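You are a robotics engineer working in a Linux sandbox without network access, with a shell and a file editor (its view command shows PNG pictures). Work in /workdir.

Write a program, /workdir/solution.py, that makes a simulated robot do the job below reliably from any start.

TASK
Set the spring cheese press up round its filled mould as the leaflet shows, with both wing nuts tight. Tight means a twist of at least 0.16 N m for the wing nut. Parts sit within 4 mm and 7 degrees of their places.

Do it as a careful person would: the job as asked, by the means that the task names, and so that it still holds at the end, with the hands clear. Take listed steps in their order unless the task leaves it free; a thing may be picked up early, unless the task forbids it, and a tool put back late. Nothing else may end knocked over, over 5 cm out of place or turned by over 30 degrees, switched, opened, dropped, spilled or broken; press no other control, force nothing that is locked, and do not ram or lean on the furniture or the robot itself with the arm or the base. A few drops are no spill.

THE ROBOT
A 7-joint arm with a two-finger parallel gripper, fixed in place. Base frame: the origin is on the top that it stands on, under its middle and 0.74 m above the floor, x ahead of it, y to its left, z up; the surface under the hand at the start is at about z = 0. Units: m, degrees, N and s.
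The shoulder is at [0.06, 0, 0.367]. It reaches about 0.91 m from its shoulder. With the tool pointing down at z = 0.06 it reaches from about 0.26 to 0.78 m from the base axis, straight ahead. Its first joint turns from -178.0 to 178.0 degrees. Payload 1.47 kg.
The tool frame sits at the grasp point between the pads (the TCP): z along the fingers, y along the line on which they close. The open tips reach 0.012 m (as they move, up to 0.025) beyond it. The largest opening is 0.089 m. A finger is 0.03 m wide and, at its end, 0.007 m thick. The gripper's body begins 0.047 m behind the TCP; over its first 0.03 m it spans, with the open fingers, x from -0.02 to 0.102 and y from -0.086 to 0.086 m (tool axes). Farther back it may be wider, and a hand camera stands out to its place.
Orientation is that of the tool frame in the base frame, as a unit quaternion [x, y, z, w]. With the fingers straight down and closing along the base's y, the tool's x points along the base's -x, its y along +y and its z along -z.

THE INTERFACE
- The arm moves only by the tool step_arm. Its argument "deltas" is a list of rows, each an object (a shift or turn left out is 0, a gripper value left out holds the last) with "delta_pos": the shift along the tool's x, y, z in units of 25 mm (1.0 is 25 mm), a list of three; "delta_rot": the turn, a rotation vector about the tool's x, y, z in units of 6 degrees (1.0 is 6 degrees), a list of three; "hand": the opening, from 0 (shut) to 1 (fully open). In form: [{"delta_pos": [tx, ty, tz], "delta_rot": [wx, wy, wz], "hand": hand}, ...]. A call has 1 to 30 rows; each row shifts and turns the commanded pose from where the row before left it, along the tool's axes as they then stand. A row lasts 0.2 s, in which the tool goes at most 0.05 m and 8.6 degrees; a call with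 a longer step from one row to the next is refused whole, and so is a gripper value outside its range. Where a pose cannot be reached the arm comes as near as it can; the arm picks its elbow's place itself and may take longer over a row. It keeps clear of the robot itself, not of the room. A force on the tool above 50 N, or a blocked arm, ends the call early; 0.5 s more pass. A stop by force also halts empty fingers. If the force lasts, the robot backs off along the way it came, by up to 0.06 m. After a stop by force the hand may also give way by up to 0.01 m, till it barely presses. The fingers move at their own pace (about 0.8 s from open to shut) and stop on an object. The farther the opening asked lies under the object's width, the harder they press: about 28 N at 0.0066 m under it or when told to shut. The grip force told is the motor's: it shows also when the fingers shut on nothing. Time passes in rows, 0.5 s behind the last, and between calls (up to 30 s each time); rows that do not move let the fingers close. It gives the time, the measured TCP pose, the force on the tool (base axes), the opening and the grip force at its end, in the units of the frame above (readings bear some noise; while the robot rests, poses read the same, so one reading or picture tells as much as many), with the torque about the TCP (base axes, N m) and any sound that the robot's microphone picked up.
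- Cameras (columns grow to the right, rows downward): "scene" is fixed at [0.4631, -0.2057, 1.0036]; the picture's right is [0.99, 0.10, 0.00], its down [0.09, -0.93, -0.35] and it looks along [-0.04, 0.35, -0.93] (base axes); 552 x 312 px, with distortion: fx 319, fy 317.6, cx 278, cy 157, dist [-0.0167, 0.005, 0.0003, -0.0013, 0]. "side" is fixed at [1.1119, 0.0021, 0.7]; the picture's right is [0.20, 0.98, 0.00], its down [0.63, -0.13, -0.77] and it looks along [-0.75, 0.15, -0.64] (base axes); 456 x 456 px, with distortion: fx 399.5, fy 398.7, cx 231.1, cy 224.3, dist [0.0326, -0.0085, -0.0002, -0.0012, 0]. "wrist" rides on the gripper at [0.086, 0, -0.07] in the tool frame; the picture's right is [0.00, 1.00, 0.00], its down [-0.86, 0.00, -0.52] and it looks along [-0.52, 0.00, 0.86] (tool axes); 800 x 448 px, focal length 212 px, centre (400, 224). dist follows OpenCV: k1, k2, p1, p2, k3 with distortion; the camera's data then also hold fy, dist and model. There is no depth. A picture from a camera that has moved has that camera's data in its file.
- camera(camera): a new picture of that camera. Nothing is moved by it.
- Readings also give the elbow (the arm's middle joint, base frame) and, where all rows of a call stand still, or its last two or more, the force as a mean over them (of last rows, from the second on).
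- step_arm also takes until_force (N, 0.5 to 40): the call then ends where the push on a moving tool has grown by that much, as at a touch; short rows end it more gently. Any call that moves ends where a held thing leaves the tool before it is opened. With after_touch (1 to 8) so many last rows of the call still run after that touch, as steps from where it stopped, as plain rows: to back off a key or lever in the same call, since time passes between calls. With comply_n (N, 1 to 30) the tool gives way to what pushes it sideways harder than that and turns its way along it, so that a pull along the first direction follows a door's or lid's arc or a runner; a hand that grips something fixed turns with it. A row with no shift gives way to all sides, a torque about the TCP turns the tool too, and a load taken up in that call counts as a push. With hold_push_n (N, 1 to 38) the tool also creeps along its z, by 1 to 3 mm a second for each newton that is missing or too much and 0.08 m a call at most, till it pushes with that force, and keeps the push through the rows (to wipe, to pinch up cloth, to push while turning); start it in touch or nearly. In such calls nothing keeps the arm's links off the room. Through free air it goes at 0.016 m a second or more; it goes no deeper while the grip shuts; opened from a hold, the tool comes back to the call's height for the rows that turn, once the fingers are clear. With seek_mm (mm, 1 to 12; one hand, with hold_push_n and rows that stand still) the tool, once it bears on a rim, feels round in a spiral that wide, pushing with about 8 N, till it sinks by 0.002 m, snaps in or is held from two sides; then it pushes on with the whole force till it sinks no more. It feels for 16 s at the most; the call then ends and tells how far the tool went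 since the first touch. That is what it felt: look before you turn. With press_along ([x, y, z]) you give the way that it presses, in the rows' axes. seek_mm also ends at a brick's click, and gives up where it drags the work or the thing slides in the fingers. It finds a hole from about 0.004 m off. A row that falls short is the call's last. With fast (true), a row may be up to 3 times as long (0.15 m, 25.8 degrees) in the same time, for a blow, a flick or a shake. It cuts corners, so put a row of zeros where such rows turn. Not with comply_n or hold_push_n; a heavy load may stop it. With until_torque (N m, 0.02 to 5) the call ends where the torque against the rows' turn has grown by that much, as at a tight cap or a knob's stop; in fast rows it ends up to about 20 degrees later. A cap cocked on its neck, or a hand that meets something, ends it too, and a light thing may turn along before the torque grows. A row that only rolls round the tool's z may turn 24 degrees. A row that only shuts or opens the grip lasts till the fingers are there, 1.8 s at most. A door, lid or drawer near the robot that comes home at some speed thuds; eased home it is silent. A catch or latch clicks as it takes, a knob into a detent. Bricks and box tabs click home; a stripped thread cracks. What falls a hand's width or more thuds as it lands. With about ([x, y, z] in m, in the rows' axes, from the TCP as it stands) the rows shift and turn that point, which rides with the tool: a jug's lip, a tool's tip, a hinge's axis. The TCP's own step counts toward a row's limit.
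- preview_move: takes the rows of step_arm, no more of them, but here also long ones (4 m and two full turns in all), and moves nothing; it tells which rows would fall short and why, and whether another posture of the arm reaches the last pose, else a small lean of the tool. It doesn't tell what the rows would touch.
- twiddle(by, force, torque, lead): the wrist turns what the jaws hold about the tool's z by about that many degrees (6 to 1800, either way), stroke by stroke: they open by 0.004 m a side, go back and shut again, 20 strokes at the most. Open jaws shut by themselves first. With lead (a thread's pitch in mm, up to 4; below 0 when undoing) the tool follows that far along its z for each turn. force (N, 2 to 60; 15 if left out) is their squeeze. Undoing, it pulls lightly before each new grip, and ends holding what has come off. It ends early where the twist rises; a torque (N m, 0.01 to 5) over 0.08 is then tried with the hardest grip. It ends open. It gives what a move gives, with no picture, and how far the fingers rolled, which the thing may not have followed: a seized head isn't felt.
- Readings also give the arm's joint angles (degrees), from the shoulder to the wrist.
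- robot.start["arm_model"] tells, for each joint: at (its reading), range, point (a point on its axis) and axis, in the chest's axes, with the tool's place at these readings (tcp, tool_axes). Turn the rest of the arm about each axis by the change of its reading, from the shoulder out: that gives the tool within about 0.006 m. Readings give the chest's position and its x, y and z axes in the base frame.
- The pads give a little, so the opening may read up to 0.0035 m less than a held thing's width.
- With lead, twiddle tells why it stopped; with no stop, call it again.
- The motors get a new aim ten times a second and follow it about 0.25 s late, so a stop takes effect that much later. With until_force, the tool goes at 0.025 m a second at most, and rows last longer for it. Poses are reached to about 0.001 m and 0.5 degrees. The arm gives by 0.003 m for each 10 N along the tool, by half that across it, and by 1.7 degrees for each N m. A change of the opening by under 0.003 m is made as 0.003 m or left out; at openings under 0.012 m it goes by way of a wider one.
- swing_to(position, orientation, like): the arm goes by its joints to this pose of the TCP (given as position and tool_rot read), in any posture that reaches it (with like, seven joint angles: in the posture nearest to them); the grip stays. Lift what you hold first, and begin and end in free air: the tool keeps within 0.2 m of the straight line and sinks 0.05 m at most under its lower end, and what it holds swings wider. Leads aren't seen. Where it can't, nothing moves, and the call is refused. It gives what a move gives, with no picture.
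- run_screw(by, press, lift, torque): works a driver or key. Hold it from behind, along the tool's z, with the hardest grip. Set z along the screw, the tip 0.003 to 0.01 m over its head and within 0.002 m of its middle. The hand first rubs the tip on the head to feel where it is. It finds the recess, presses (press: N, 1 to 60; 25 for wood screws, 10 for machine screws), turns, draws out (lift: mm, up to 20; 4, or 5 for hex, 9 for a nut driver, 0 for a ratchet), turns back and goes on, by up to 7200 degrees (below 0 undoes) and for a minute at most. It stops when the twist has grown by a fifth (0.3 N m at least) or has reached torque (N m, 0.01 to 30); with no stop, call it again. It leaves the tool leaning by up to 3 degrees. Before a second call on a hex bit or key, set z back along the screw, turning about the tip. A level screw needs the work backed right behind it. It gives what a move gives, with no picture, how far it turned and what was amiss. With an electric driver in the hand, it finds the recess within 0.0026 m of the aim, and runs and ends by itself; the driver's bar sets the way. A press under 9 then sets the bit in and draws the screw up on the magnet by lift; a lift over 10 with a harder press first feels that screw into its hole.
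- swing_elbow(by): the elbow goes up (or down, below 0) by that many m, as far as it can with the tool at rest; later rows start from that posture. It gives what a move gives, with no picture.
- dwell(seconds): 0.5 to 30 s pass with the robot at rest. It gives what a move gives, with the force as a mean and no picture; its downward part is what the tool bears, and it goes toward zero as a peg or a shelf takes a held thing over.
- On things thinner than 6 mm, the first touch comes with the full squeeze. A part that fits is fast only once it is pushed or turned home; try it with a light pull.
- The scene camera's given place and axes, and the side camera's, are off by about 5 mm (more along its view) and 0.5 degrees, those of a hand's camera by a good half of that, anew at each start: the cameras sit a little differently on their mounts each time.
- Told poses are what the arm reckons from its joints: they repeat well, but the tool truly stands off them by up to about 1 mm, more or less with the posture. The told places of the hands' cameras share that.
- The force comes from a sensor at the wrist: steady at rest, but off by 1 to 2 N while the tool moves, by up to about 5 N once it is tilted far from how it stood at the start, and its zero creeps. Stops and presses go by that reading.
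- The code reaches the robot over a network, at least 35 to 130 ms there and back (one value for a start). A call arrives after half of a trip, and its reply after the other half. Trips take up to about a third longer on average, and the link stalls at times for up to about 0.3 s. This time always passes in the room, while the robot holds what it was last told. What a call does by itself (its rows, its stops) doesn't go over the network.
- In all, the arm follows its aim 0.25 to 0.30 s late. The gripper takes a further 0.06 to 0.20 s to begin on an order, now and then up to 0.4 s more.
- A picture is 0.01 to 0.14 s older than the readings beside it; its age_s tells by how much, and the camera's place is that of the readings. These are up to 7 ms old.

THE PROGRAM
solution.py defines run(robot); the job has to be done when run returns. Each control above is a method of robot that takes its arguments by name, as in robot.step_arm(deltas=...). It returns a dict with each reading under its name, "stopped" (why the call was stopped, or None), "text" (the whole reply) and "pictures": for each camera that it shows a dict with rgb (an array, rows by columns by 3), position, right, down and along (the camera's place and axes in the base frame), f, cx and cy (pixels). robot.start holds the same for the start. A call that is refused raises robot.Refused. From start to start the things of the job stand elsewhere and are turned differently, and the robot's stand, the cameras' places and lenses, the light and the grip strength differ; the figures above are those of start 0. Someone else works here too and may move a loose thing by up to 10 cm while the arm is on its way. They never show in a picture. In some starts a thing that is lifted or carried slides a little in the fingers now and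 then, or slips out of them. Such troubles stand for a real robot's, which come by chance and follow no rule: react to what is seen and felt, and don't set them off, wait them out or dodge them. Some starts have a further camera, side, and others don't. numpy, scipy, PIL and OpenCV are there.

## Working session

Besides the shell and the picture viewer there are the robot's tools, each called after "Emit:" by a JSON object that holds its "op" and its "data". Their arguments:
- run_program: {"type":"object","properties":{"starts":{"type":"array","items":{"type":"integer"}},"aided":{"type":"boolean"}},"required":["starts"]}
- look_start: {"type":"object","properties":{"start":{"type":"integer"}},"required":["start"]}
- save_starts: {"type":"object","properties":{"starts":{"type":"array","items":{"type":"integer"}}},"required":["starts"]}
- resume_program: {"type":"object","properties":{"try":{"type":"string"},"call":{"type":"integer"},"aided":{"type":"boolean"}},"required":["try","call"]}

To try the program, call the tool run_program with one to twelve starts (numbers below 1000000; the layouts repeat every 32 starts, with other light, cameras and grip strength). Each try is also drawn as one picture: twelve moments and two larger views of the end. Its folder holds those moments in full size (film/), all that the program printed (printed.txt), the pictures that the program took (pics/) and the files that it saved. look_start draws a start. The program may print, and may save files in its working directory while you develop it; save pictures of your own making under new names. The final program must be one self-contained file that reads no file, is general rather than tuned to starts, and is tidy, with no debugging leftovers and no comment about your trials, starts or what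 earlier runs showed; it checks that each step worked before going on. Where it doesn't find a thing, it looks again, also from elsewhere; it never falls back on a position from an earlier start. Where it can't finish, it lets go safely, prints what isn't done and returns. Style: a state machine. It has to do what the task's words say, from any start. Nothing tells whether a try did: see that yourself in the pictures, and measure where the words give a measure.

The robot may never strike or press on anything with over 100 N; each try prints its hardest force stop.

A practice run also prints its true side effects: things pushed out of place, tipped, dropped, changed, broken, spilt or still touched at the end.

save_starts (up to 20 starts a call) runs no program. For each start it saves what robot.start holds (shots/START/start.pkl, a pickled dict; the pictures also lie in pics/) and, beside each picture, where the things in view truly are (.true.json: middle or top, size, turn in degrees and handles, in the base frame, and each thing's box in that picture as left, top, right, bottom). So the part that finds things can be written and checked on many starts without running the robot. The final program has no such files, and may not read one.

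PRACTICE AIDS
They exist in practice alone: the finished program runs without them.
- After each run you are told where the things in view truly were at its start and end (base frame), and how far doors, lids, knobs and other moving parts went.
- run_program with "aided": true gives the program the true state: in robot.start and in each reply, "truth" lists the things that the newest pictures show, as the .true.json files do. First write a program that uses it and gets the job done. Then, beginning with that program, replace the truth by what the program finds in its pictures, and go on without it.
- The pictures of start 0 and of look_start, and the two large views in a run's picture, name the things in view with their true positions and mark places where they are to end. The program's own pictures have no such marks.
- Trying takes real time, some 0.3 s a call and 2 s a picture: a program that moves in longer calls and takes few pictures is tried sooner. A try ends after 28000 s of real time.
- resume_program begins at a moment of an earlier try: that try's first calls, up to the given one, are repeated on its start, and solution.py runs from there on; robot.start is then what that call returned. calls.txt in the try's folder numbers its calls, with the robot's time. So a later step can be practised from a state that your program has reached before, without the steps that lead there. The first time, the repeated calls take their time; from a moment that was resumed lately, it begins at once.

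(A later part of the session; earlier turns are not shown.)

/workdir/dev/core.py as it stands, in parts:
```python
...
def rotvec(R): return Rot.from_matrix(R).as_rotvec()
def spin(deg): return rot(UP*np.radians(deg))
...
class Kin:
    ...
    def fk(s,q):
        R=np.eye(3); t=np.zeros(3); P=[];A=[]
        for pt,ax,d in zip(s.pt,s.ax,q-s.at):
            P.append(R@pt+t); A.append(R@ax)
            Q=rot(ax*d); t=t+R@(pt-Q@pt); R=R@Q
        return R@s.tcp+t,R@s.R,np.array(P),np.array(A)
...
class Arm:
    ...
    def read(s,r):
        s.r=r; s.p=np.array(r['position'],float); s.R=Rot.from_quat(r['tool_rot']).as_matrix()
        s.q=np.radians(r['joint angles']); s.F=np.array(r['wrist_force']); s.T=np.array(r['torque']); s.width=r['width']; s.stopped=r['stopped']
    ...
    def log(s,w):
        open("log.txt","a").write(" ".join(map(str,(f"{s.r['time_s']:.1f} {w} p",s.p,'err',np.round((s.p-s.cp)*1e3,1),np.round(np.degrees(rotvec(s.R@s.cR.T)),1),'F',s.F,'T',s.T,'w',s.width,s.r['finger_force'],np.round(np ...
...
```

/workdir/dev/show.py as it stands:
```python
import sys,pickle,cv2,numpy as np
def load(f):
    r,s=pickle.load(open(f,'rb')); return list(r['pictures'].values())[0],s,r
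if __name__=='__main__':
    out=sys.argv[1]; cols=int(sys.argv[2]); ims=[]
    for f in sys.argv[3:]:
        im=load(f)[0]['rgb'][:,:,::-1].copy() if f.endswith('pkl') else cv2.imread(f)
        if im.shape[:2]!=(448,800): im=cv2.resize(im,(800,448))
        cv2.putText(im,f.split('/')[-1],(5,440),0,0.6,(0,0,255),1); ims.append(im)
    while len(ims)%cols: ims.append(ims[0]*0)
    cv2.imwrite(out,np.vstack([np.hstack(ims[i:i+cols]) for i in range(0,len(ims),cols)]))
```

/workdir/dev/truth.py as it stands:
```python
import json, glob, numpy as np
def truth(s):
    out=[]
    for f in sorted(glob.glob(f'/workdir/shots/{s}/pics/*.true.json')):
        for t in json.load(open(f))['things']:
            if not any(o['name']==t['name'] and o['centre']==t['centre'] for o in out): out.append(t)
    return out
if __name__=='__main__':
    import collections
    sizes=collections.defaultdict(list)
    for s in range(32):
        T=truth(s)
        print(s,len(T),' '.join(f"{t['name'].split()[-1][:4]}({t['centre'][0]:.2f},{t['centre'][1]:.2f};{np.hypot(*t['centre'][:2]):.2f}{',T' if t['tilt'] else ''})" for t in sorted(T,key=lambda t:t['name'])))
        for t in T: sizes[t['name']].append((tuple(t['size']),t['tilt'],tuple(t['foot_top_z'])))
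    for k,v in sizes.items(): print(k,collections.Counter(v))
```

View /workdir/dev/s0.png

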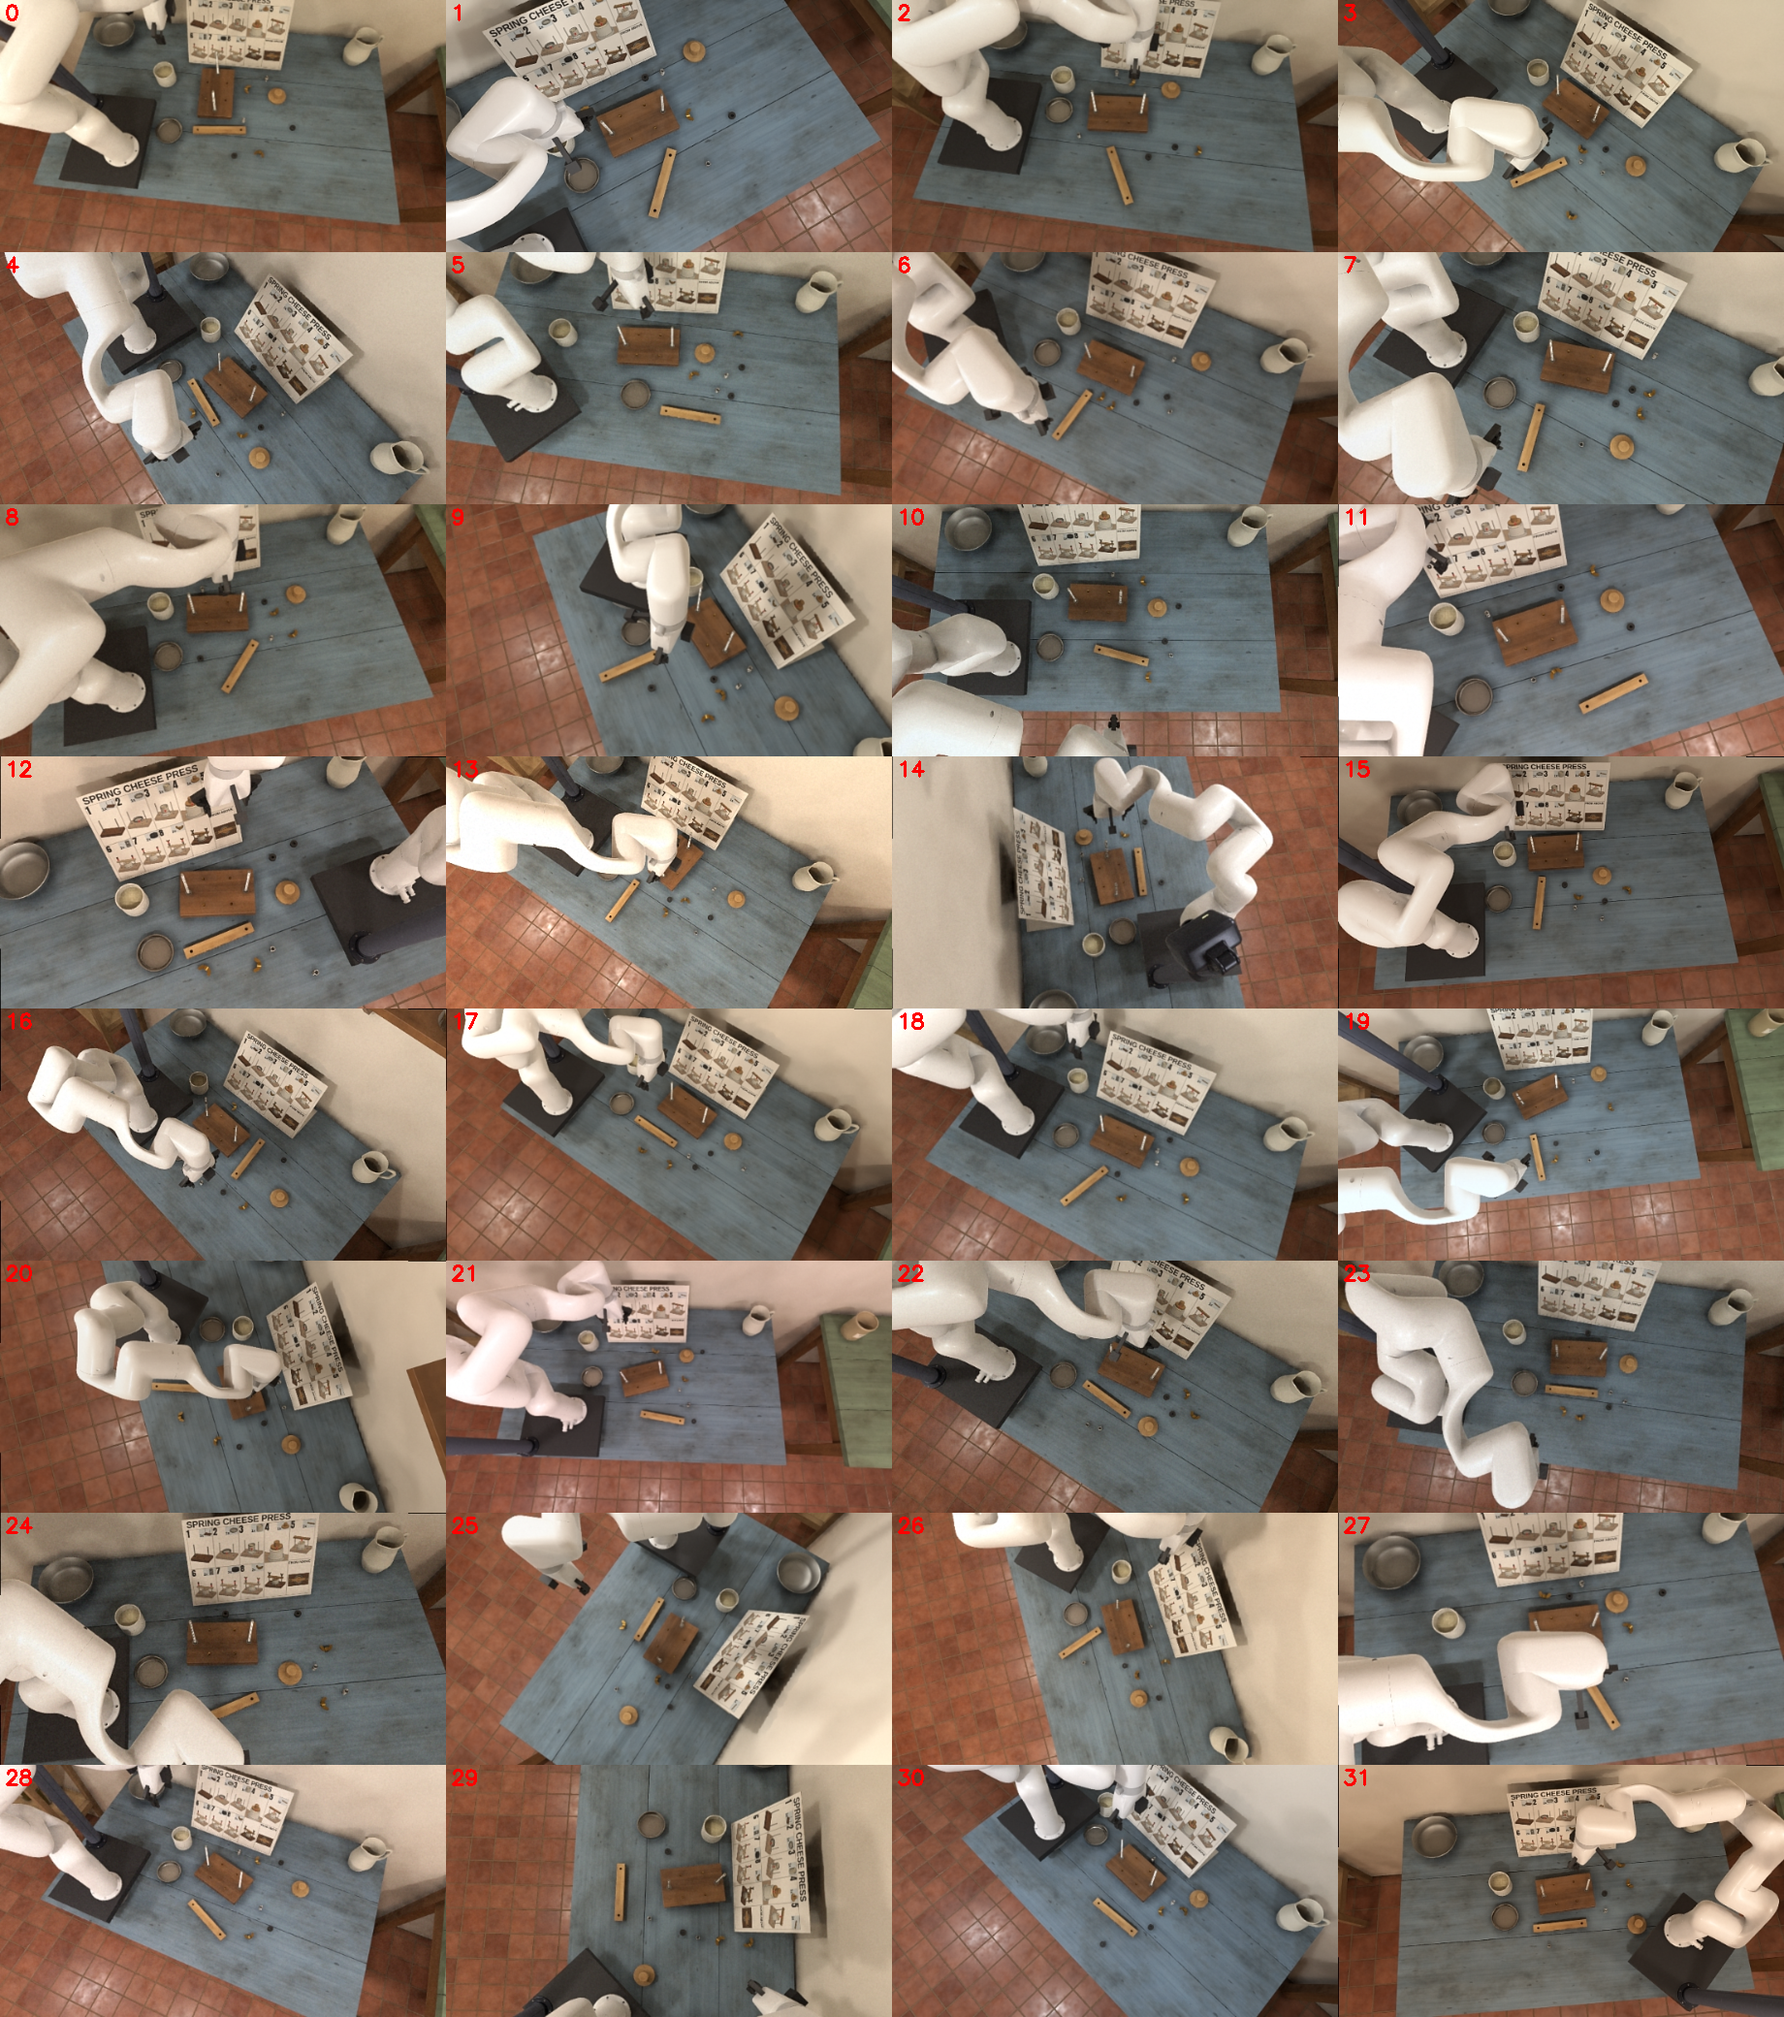

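```bash
cd /workdir; sed -n 1,26p runs/008_start0/log.txt | cut -c1-190 | sed 's/err[^w]*w/w/'; cat > dev/t5.py <<'EOF'
exec(open('/workdir/dev/core.py').read())
import re
st=pickle.load(open('/workdir/shots/0/start.pkl','rb')); k=Kin(st)
print(np.degrees(k.lim).round())
def sim(q,p1,W,lam):
    p0,R,_,_=k.fk(q)
    for t in np.linspace(0,1,41)[1:]:
        for i in range(2):
            p,R1,P,A=k.fk(q); e=np.r_[p0+(p1-p0)*t-p,0.3*rotvec(R@R1.T)]
            J=np.vstack([np.cross(A,p-P).T,0.3*A.T])*W
            q=q+W*(J.T@np.linalg.solve(J@J.T+lam*np.eye(6),e))
    return q
for f in ('008','009','010','011'):
    L=[]
    for l in open(f'/workdir/runs/{f}_start0/log.txt'):
        if ' p [' in l:
            b=re.findall(r'\[([^\]]*)\]',l); L.append((np.array(b[0].split(),float),np.array(b[5].split(),float)))
    for (p0,q0),(p1,q1) in zip(L,L[1:]):
        if np.hypot(*(p1-p0)[:2])<0.003 and abs(p1[2]-p0[2])>0.06:
            q=sim(np.radians(q0),k.fk(np.radians(q0))[0]+p1-p0,np.ones(7),1e-5)
            print(f,p0[2],p1[2],q0,q1,np.degrees(q).round()-q1)
EOF
python3 dev/t5.py | head -40
```

```text
5.4 move p [0.7196 0.0802 0.3599] w 0.0889 0.0 [ 18.  47. -26.  45.  19.  90.  11.]  
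6.9 move p [0.7197 0.0795 0.3596] w 0.0179 0.0 [ 18.  47. -26.  46.  19.  90.  11.]  
10.1 move p [0.7201 0.0797 0.3592] w 0.0179 0.0 [ 13.  46. -14.  46.  10.  90. -76.]  
15.4 move p [0.7201 0.0795 0.3595] w 0.0885 0.0 [ 23.  50. -40.  45.  29.  92.  98.]  
23.3 move p [0.2313 0.1534 0.2991] w 0.0262 0.0 [ 60. -53. -15. 161. -13.  71. -78.]  
25.1 move p [0.2317 0.1535 0.0895] w 0.0262 0.1 [ 62.  -5. -26. 176. -15.   9. -80.]  
26.6 move p [0.2318 0.1533 0.0319] w 0.0262 0.0 [  32.   20.   20.  170.   38.  -11. -119.]  
27.9 grip p [0.2319 0.1535 0.0327] w 0.0049 26.6 [  32.   19.   20.  170.   38.  -11. -119.]  
31.0 move p [0.232  0.1528 0.0792] w 0.0049 27.1 [  87.   24.  -60.  155. -119.  -24.   18.]  
   TRUTH drip dish [0.195, 0.118, 0.056] 17.0 1 [0.045, 0.067]
32.9 move p [0.231  0.1533 0.299 ] w 0.0049 26.5 [ 150.   32. -129.  140. -153.  -64.   52.]  
38.0 move p [0.4192 0.3132 0.3007] w 0.0049 25.9 [  80.   55.  -78.   81. -127.  -86.   92.]  
39.6 move p [0.4197 0.3136 0.1194] w 0.0049 26.3 [  78.   65.  -65.   93. -116.  -66.   84.]  
   TRUTH drip dish [0.368, 0.31, 0.096] -23.0 1 [0.085, 0.107]
40.5 move p [0.4198 0.3134 0.08  ] w 0.0049 26.1 [  76.   68.  -62.   93. -113.  -63.   83.]  
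43.1 move p [0.4198 0.3144 0.0652] w 0.0049 26.4 [  76.   69.  -61.   92. -112.  -62.   83.] stopped in row 10: the force o
44.1 grip p [0.4198 0.3143 0.0651] w 0.0179 0.1 [  76.   69.  -61.   92. -112.  -62.   83.]  
   TRUTH drip dish [0.368, 0.311, 0.042] -23.0 0 [0.032, 0.052]
46.1 move p [0.4189 0.3136 0.3004] w 0.0179 0.1 [  79.   54.  -76.   81. -128.  -85.   93.]  
53.0 move p [0.1346 0.3683 0.3002] w 0.0885 0.1 [ 80. -16.  -2. 138.  -0.  58.   1.]  
54.6 move p [0.1348 0.3693 0.1004] w 0.0885 0.0 [ 78.  12.   0. 148.  -0.  20.   0.]  
55.6 move p [0.1349 0.3692 0.055 ] w 0.0885 0.0 [ 80.  21.  -1. 147.   2.  12.  -1.]  
56.7 grip p [0.1348 0.3692 0.0551] w 0.0832 27.7 [ 80.  21.  -1. 147.   2.  12.  -1.]  
57.9 move p [0.1351 0.3688 0.1   ] w 0.0832 27.4 [ 80.  12.  -2. 148.   1.  19.  -0.]  
60.3 move p [0.135  0.37   0.3003] w 0.0832 27.5 [ 81. -16.  -2. 138.  -1.  58.   1.]  
63.0 move p [0.3658 0.3117 0.2999] w 0.0832 28.0 [ 62.  -5. -16. 127.  -1.  58.  -0.]  
[[-175.  175.]
 [-116.  118.]
 [-175.  175.]
 [  -3.  181.]
 [-175.  175.]
 [ -95.  178.]
 [-175.  175.]]
008 0.2991 0.0895 [ 60. -53. -15. 161. -13.  71. -78.] [ 62.  -5. -26. 176. -15.   9. -80.] [ 0. -1.  1.  0. -3.  0.  1.]
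008 0.0792 0.299 [  87.   24.  -60.  155. -119.  -24.   18.] [ 150.   32. -129.  140. -153.  -64.   52.] [-6.  4.  3.  0.  5. -3. -7.]
008 0.3007 0.1194 [  80.   55.  -78.   81. -127.  -86.   92.] [  78.   65.  -65.   93. -116.  -66.   84.] [ 1.  1. -1. -1.  0. -1.  1.]
008 0.0651 0.3004 [  76.   69.  -61.   92. -112.  -62.   83.] [  79.   54.  -76.   81. -128.  -85.   93.] [ 0.  0. -1. -1.  1.  0.  0.]
008 0.3002 0.1004 [ 80. -16.  -2. 138.  -0.  58.   1.] [ 78.  12.   0. 148.  -0.  20.   0.] [ 2.  0. -2.  0.  3.  0. -1.]
008 0.1 0.3003 [ 80.  12.  -2. 148.   1.  19.  -0.] [ 81. -16.  -2. 138.  -1.  58.   1.] [-1.  0.  0.  0.  0. -1.  0.]
008 0.2999 0.1296 [ 62.  -5. -16. 127.  -1.  58.  -0.] [ 63.  16. -17. 136.   9.  30.  -8.] [-2. -1.  3.  0.  0.  0.  1.]
008 0.09 0.2998 [ 61.  22. -14. 135.  13.  24. -11.] [ 62.  -5. -16. 127.  -2.  58.  -0.] [ 3.  0. -3. -1.  0.  0.  0.]
008 0.2698 0.0999 [ 43.  42. -20.  68.  14.  72.  -7.] [ 43.  54. -18.  76.  18.  53. -10.] [-1.  0.  1.  0.  0. -1.  1.]
008 0.0999 0.2897 [ 42.  54. -17.  76.  18.  52. -10.] [ 43.  42. -21.  66.  14.  75.  -7.] [-1. -1.  1.  0.  0. -1.  0.]
008 0.2893 0.1697 [ 59.  -4. -13. 128.  -1.  56.  -1.] [ 58.   9. -12. 135.   3.  36.  -4.] [ 1.  0. -1.  1.  1.  0. -1.]
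009 0.1312 0.3005 [ 58.  15. -12. 136.   6.  30.  -6.] [ 58.  -5. -12. 127.  -1.  58.  -0.] [ 1.  0. -1.  0.  0.  0. -1.]
009 0.3006 0.1009 [ 45. -19. -20. 139.  -8.  59.  24.] [ 44.  11. -19. 150.  10.  20.  10.] [ 1.  0. -1.  0.  0.  0.  0.]
009 0.1009 0.0311 [ 44.  11. -19. 150.  10.  20.  10.] [ 35.  26.  -7. 147.  22.   8.   1.] [0. 0. 0. 0. 0. 0. 0.]
009 0.031 0.0998 [ 35.  26.  -7. 146.  22.   8.   1.] [ 47.  12. -21. 150.  12.  20.   8.] [-3.  0.  2. -1. -1. -1.  2.]
009 0.0998 0.3005 [ 47.  12. -21. 150.  12.  20.   8.] [ 47. -19. -22. 139.  -8.  59.  24.] [ 1.  0.  0.  1. -1.  0.  0.]
009 0.2301 0.1559 [ 61.   2. -16. 132.   1.  46. -47.] [ 66.  12. -20. 135.   7.  34. -52.] [-6.  0.  5.  0. -1.  0.  2.]
010 0.2259 0.3006 [ 63.   2. -18. 132.   1.  46. -47.] [ 62.  -5. -17. 126.  -2.  58. -46.] [ 1.  0. -1.  0.  0.  1.  1.]
010 0.2794 0.0792 [ 50.   5. -25. 119.   2.  56.  -2.] [ 45.  30. -19. 126.  20.  28. -14.] [-1. -1.  2.  0. -3. -1.  1.]
010 0.0321 0.1002 [ 41.  37. -14. 124.  23.  21. -16.] [ 47.  26. -21. 126.  19.  30. -13.] [-2.  1.  1.  0. -1. -1.  1.]
010 0.1002 0.2804 [ 47.  26. -21. 126.  19.  30. -13.] [ 51.   4. -27. 120.   2.  56.  -2.] [ 2.  1. -1. -1.  1.  0.  0.]
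010 0.1779 0.28 [ 57.  -1. -21. 146.  -1.  35.  34.] [ 55. -14. -18. 139.  -6.  54.  38.] [ 1.  0. -1.  0.  0.  0.  0.]
010 0.2808 0.079 [ 46.  42. -12.  64.   9.  74.  -5.] [44. 57. -9. 73. 10. 51. -6.] [ 2. -1. -1.  1.  2. -1. -1.]
010 0.0323 0.1 [ 45.  63. -10.  71.  12.  47.  -6.] [ 46.  54. -11.  74.  11.  52.  -6.] [0. 1. 0. 0. 0. 0. 0.]
010 0.1 0.2802 [ 46.  54. -11.  74.  11.  52.  -6.] [ 45.  42. -11.  65.   8.  73.  -4.] [ 1.  0. -2. -1.  1.  1.  0.]
010 0.1689 0.2785 [ 65.  20. -13. 121.   7.  40.  45.] [ 66.   9. -14. 115.   2.  56.  48.] [0. 0. 0. 0. 1. 0. 0.]
010 0.2794 0.0796 [ 44. -10. -36. 134.  -7.  55.   6.] [ 35.  23. -25. 140.  25.  22. -18.] [ 1.  0. -1.  0.  2.  0. -1.]
010 0.0272 0.1002 [ 28.  32. -16. 137.  36.  15. -27.] [ 38.  19. -29. 140.  23.  24. -17.] [0. 0. 0. 1. 0. 1. 0.]
010 0.1002 0.2802 [ 38.  19. -29. 140.  23.  24. -17.] [ 43. -10. -35. 134.  -6.  54.   5.] [ 1.  1. -2. -1. -1.  0.  0.]
010 0.1942 0.28 [ 54.  -4. -19. 145.  -1.  38.  34.] [ 53. -14. -17. 139.  -4.  54.  37.] [ 0.  0. -1.  0.  0.  0.  0.]
010 0.2814 0.0801 [ 28.  45. -20.  61.  14.  76.  -7.] [ 28.  59. -17.  71.  18.  53.  -9.] [0. 0. 0. 0. 0. 0. 0.]
011 0.0272 0.1002 [ 27.  65. -15.  69.  19.  48.  -9.] [ 28.  56. -16.  72.  17.  54.  -9.] [ 0.  0. -1.  0.  1.  0.  0.]
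011 0.1002 0.2786 [ 28.  56. -16.  72.  17.  54.  -9.] [ 28.  44. -20.  63.  14.  75.  -7.] [ 0.  0.  2. -1.  0.  0.  0.]
```

```bash
cd /workdir; cat > dev/t6.py <<'EOF'
exec(open('/workdir/dev/core.py').read()); exec(open('/workdir/dev/vis.py').read())
import sys; sys.path.insert(0,'dev')
from truth import truth
def proj(pic,P):
    C=np.array([pic['right'],pic['down'],pic['along']]); Q=(np.array(P,float)-pic['position'])@C.T
    K=np.array([[pic['f'],0,pic['cx']],[0,pic.get('fy',pic['f']),pic['cy']],[0,0,1]])
    return cv2.projectPoints(Q,np.zeros(3),np.zeros(3),K,np.array(pic.get('dist',[0,0,0,0,0]),float))[0].reshape(-1,2)-0.5
def draw(im,uv,k,col=(0,255,0)): cv2.polylines(im,[((uv+0.5)*k*16).astype(np.int32)],True,col,1,cv2.LINE_AA,4)
x0,x1,y,z0,z1=map(float,sys.argv[1].split(',')); run,top=map(float,sys.argv[2].split(','))
ims=[]
for s,cam in ((0,'scene'),(0,'side'),(5,'scene'),(12,'scene'),(14,'scene'),(20,'scene')):
    pic=pickle.load(open(f'shots/{s}/start.pkl','rb'))['pictures'][cam]; k=1.6
    im=cv2.resize(pic['rgb'][:,:,::-1],None,fx=k,fy=k,interpolation=cv2.INTER_CUBIC); im=(255*(im/255.)**0.7).astype(np.uint8)
    for z in (z0,z1): draw(im,proj(pic,[[x0,-y,z],[x1,-y,z],[x1,y,z],[x0,y,z]]),k)
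    L=[t for t in truth(s) if 'leaf' in t['name']][0]; c=np.array(L['centre'])*[1,1,0]; R=spin(L['yaw'])
    draw(im,proj(pic,c+np.array([[-.21,-.0965,0],[.21,-.0965,0],[.21,-.0965+run,top],[-.21,-.0965+run,top]])@R.T),k,(0,0,255))
    o=np.zeros((500,884,3),np.uint8); o[:min(500,im.shape[0]),:im.shape[1]]=im[:500,:884]; ims.append(o)
cv2.imwrite('dev/v.png',np.vstack([np.hstack(ims[i:i+2]) for i in (0,2,4)]))
EOF
python3 dev/t6.py -0.14,0.14,0.14,0.07,0.10 0.14,0.265
```

```text
(no output)
```

View /workdir/dev/v.png

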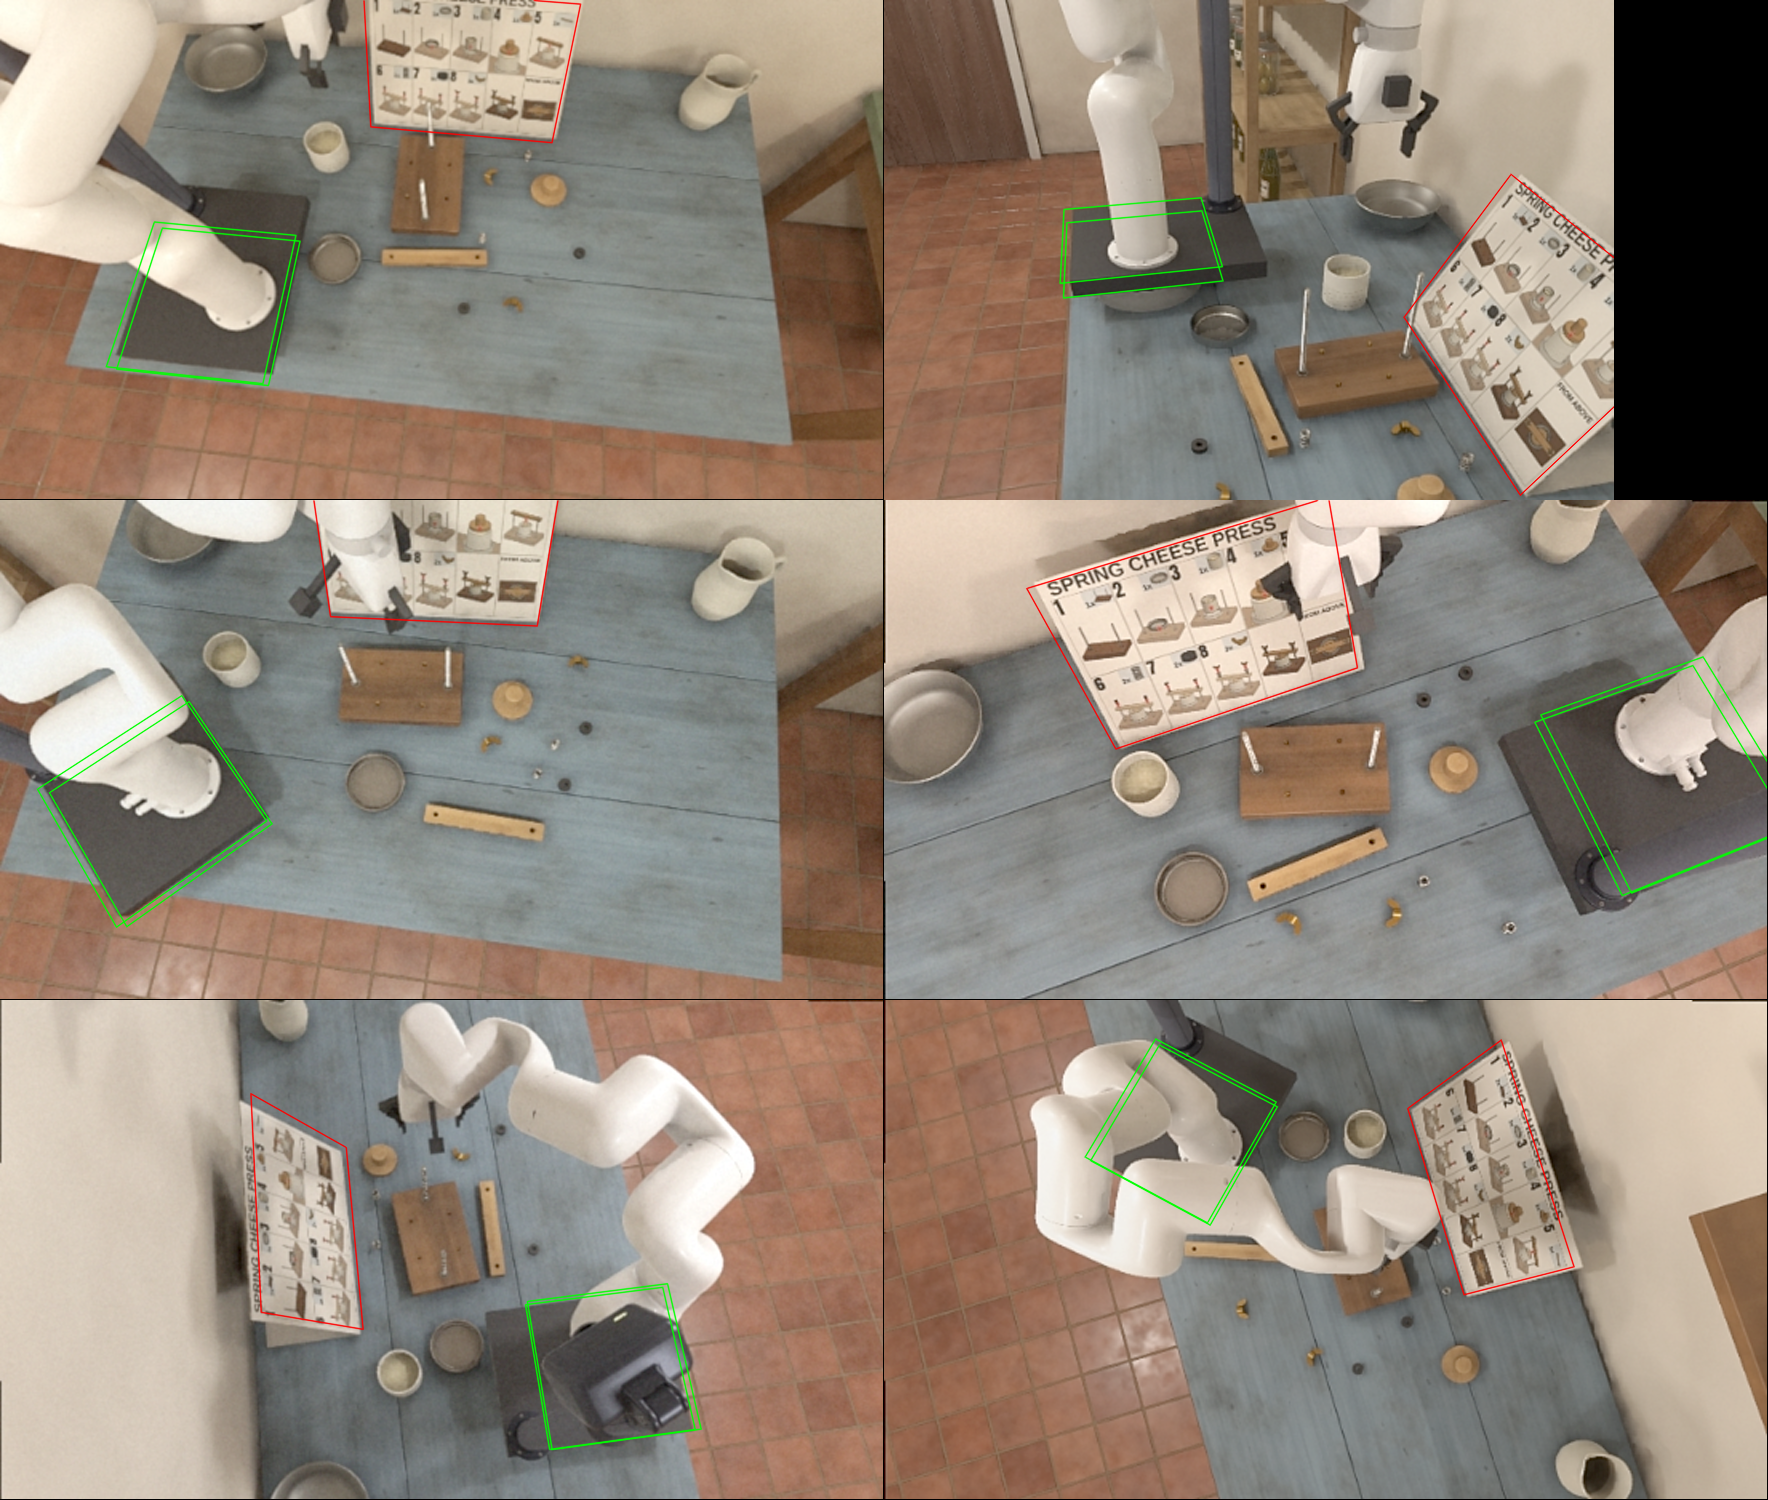

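```bash
cd /workdir; sed -i 's/x0,x1,y,z0,z1=map/x0,x1,y0,y,z0,z1=map/; s/\[\[x0,-y,z\],\[x1,-y,z\]/[[x0,y0,z],[x1,y0,z]/' dev/t6.py; python3 dev/t6.py -0.13,0.135,-0.125,0.215,0.07,0.10 0.168,0.265; python3 - <<'EOF'
import cv2,sys,numpy as np
sys.path.insert(0,'dev')
from show import load
from truth import truth
a=cv2.imread('dev/v.png'); a=cv2.resize(np.vstack([a[:500],a[500:1000]]),None,fx=0.8,fy=0.8,interpolation=cv2.INTER_AREA)
hs=[cv2.resize(load(f'runs/008_start0/hand_00{i}.pkl')[0]['rgb'][:,:,::-1][0:300,110:400],(353,365)) for i in (1,2,3,4)]
h=np.hstack(hs); h=cv2.resize(h,(a.shape[1],365)); cv2.imwrite('dev/v.png',np.vstack([a,h]))
rad={'drip dish':0.054,'filled cheese mould':0.042,'cheese follower':0.038,'press spring':0.0075,'thrust collar':0.012,'wing nut':0.021}
out=[]
for s in range(32):
    for t in truth(s):
        if t['name'] in rad:
            x,y=t['centre'][:2]; d=np.hypot(max(x-0.135,-0.13-x,0),max(y-0.215,-0.125-y,0))-rad[t['name']]
            if d<0.04: out.append((round(float(d),3),s,t['name'][-6:]))
print(sorted(out))
EOF
```

```text
[(-0.011, 25, 'p dish'), (-0.01, 15, 'p dish'), (-0.007, 30, 'p dish'), (0.002, 8, 'p dish'), (0.003, 24, 'p dish'), (0.004, 0, 'p dish'), (0.006, 9, 'p dish'), (0.008, 14, 'p dish'), (0.011, 4, 'p dish'), (0.011, 10, 'p dish'), (0.011, 20, 'p dish'), (0.014, 19, 'p dish'), (0.016, 13, 'p dish'), (0.017, 2, 'p dish'), (0.017, 3, 'p dish'), (0.019, 4, ' mould'), (0.019, 31, 'llower'), (0.02, 22, 'p dish'), (0.02, 30, ' mould'), (0.025, 11, 'p dish'), (0.025, 12, 'llower'), (0.031, 26, 'p dish'), (0.031, 29, 'llower'), (0.032, 9, ' mould'), (0.038, 13, ' mould'), (0.039, 18, 'p dish'), (0.04, 18, ' mould')]
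```

View /workdir/dev/v.png

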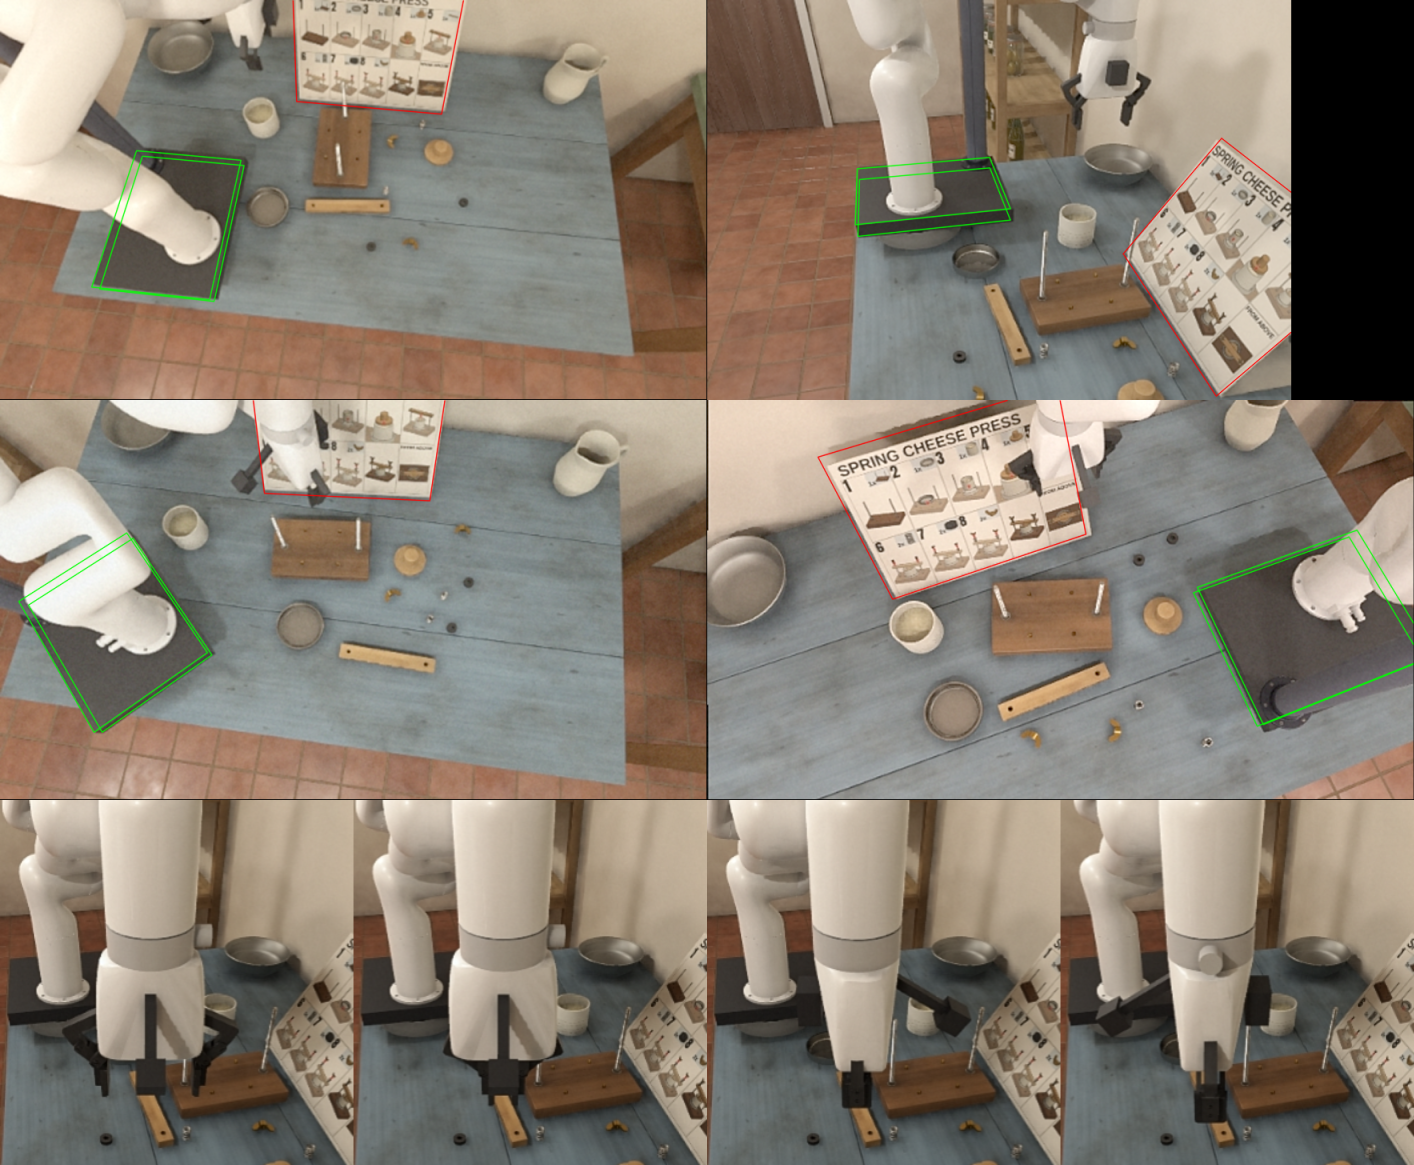

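```bash
cd /workdir; df -h . | tail -1; ls runs/011_start0/pics | head -8; du -sh runs/011_start0/pics; cat runs/011_start0/pics/$(ls runs/011_start0/pics | grep wrist.json | head -1); python3 - <<'EOF'
import pickle
st=pickle.load(open('shots/0/start.pkl','rb'))
print([k for k in st]); print(st['arm_model']); print({k:v for k,v in st['pictures']['wrist'].items() if k!='rgb'})
EOF
```

```text
/dev/vda        252G  1.9G   80G   3% /
203_wrist.json
203_wrist.png
216_scene.json
216_scene.png
218_scene.json
218_scene.png
221_scene.json
221_scene.png
6.2M	runs/011_start0/pics
{"position": [0.7818, 0.2147, 0.1493], "right": [0.2876, -0.9577, 0.0015], "down": [-0.8216, -0.2459, 0.5143], "along": [-0.4922, -0.1492, -0.8576], "f": 212.0, "cx": 400.0, "cy": 224.0, "age_s": 0.031}['stopped', 'text', 'time_s', 'position', 'tool_rot', 'wrist_force', 'torque', 'width', 'finger_force', 'joint angles', 'elbow', 'chest position', 'chest axes', 'pictures', 'arm_model']
{'at': [63.69, -13.02, 6.61, 132.86, 1.76, 60.17, -110.63], 'range': [[-175.0, 175.0], [-116.0, 118.0], [-175.0, 175.0], [-3.0, 181.0], [-175.0, 175.0], [-95.0, 178.0], [-175.0, 175.0]], 'point': [[0.06, 0.0, 0.0], [0.06, 0.0, 0.0], [0.0307, -0.0592, 0.2855], [0.0478, -0.011, 0.2973], [0.1644, 0.3036, 0.1936], [0.1644, 0.3036, 0.1936], [0.1913, 0.3746, 0.0965]], 'axis': [[0.0, 0.0, 1.0], [-0.8964, 0.4433, 0.0], [-0.0999, -0.202, 0.9743], [-0.9401, 0.3399, -0.0259], [0.3068, 0.8107, -0.4986], [-0.9351, 0.3544, 0.0008], [-0.0012, -0.001, -1.0]], 'slides': [False, False, False, False, False, False, False], 'tcp': [0.1911, 0.3745, -0.0533], 'tool_axes': [[-1.0, 0.0023, 0.0012], [0.0023, 1.0, -0.001], [-0.0012, -0.001, -1.0]]}
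{'position': array([0.1046, 0.3748, 0.3828]), 'right': array([ 0.0014,  1.    , -0.001 ]), 'down': array([ 8.569e-01, -7.000e-04,  5.154e-01]), 'along': array([ 0.5154, -0.0016, -0.8569]), 'f': 212.0, 'cx': 400.0, 'cy': 224.0, 'age_s': 0.043}
```

```bash
cd /workdir; python3 - <<'EOF'
import sys,numpy as np
sys.path.insert(0,'dev')
from truth import truth
out=[];cnt=[]
for s in range(32):
    T=truth(s); cnt.append(len([t for t in T if t['name'] not in('cheese press leaflet','tin whey basin','enamel whey jug')]))
    for t in T:
        if t['name'] in('cheese press leaflet','tin whey basin','enamel whey jug'): continue
        out.append((round(float(np.hypot(t['centre'][0]-0.06,t['centre'][1])),3),s,t['name'].split()[-1]))
out.sort(); print(out[-32:]); print(out[:24]); print(cnt); print([o for o in out if o[2] in('bar',)][::4]);print([o for o in out if o[2] in('base',)][::4])
EOF
```

```text
[(0.712, 18, 'nut'), (0.713, 1, 'collar'), (0.713, 22, 'nut'), (0.714, 6, 'collar'), (0.714, 8, 'follower'), (0.721, 5, 'collar'), (0.721, 12, 'dish'), (0.721, 25, 'collar'), (0.722, 6, 'spring'), (0.722, 11, 'nut'), (0.724, 26, 'collar'), (0.725, 13, 'follower'), (0.726, 31, 'mould'), (0.729, 24, 'nut'), (0.735, 3, 'follower'), (0.737, 6, 'spring'), (0.739, 24, 'spring'), (0.739, 29, 'mould'), (0.74, 23, 'follower'), (0.751, 5, 'nut'), (0.756, 22, 'nut'), (0.76, 17, 'follower'), (0.763, 28, 'collar'), (0.766, 12, 'mould'), (0.768, 25, 'follower'), (0.781, 19, 'follower'), (0.781, 19, 'nut'), (0.792, 1, 'follower'), (0.806, 27, 'collar'), (0.82, 28, 'follower'), (0.829, 17, 'spring'), (0.831, 6, 'follower')]
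[(0.142, 4, 'dish'), (0.144, 29, 'follower'), (0.147, 10, 'dish'), (0.147, 13, 'dish'), (0.147, 31, 'follower'), (0.162, 9, 'mould'), (0.172, 3, 'dish'), (0.174, 8, 'dish'), (0.175, 18, 'dish'), (0.176, 16, 'dish'), (0.178, 0, 'dish'), (0.179, 24, 'dish'), (0.185, 30, 'dish'), (0.188, 9, 'dish'), (0.188, 20, 'dish'), (0.191, 11, 'dish'), (0.198, 7, 'dish'), (0.198, 21, 'dish'), (0.205, 15, 'dish'), (0.207, 20, 'bar'), (0.209, 2, 'dish'), (0.211, 19, 'dish'), (0.218, 22, 'dish'), (0.219, 6, 'dish')]
[11, 11, 11, 11, 11, 11, 11, 11, 11, 11, 11, 11, 11, 11, 11, 11, 11, 11, 11, 11, 11, 11, 11, 11, 11, 11, 11, 11, 11, 11, 11, 11]
[(0.207, 20, 'bar'), (0.324, 14, 'bar'), (0.361, 24, 'bar'), (0.386, 8, 'bar'), (0.407, 22, 'bar'), (0.42, 10, 'bar'), (0.456, 31, 'bar'), (0.485, 23, 'bar')]
[(0.294, 9, 'base'), (0.369, 26, 'base'), (0.411, 18, 'base'), (0.418, 7, 'base'), (0.438, 0, 'base'), (0.464, 31, 'base'), (0.483, 28, 'base'), (0.509, 12, 'base')]
```

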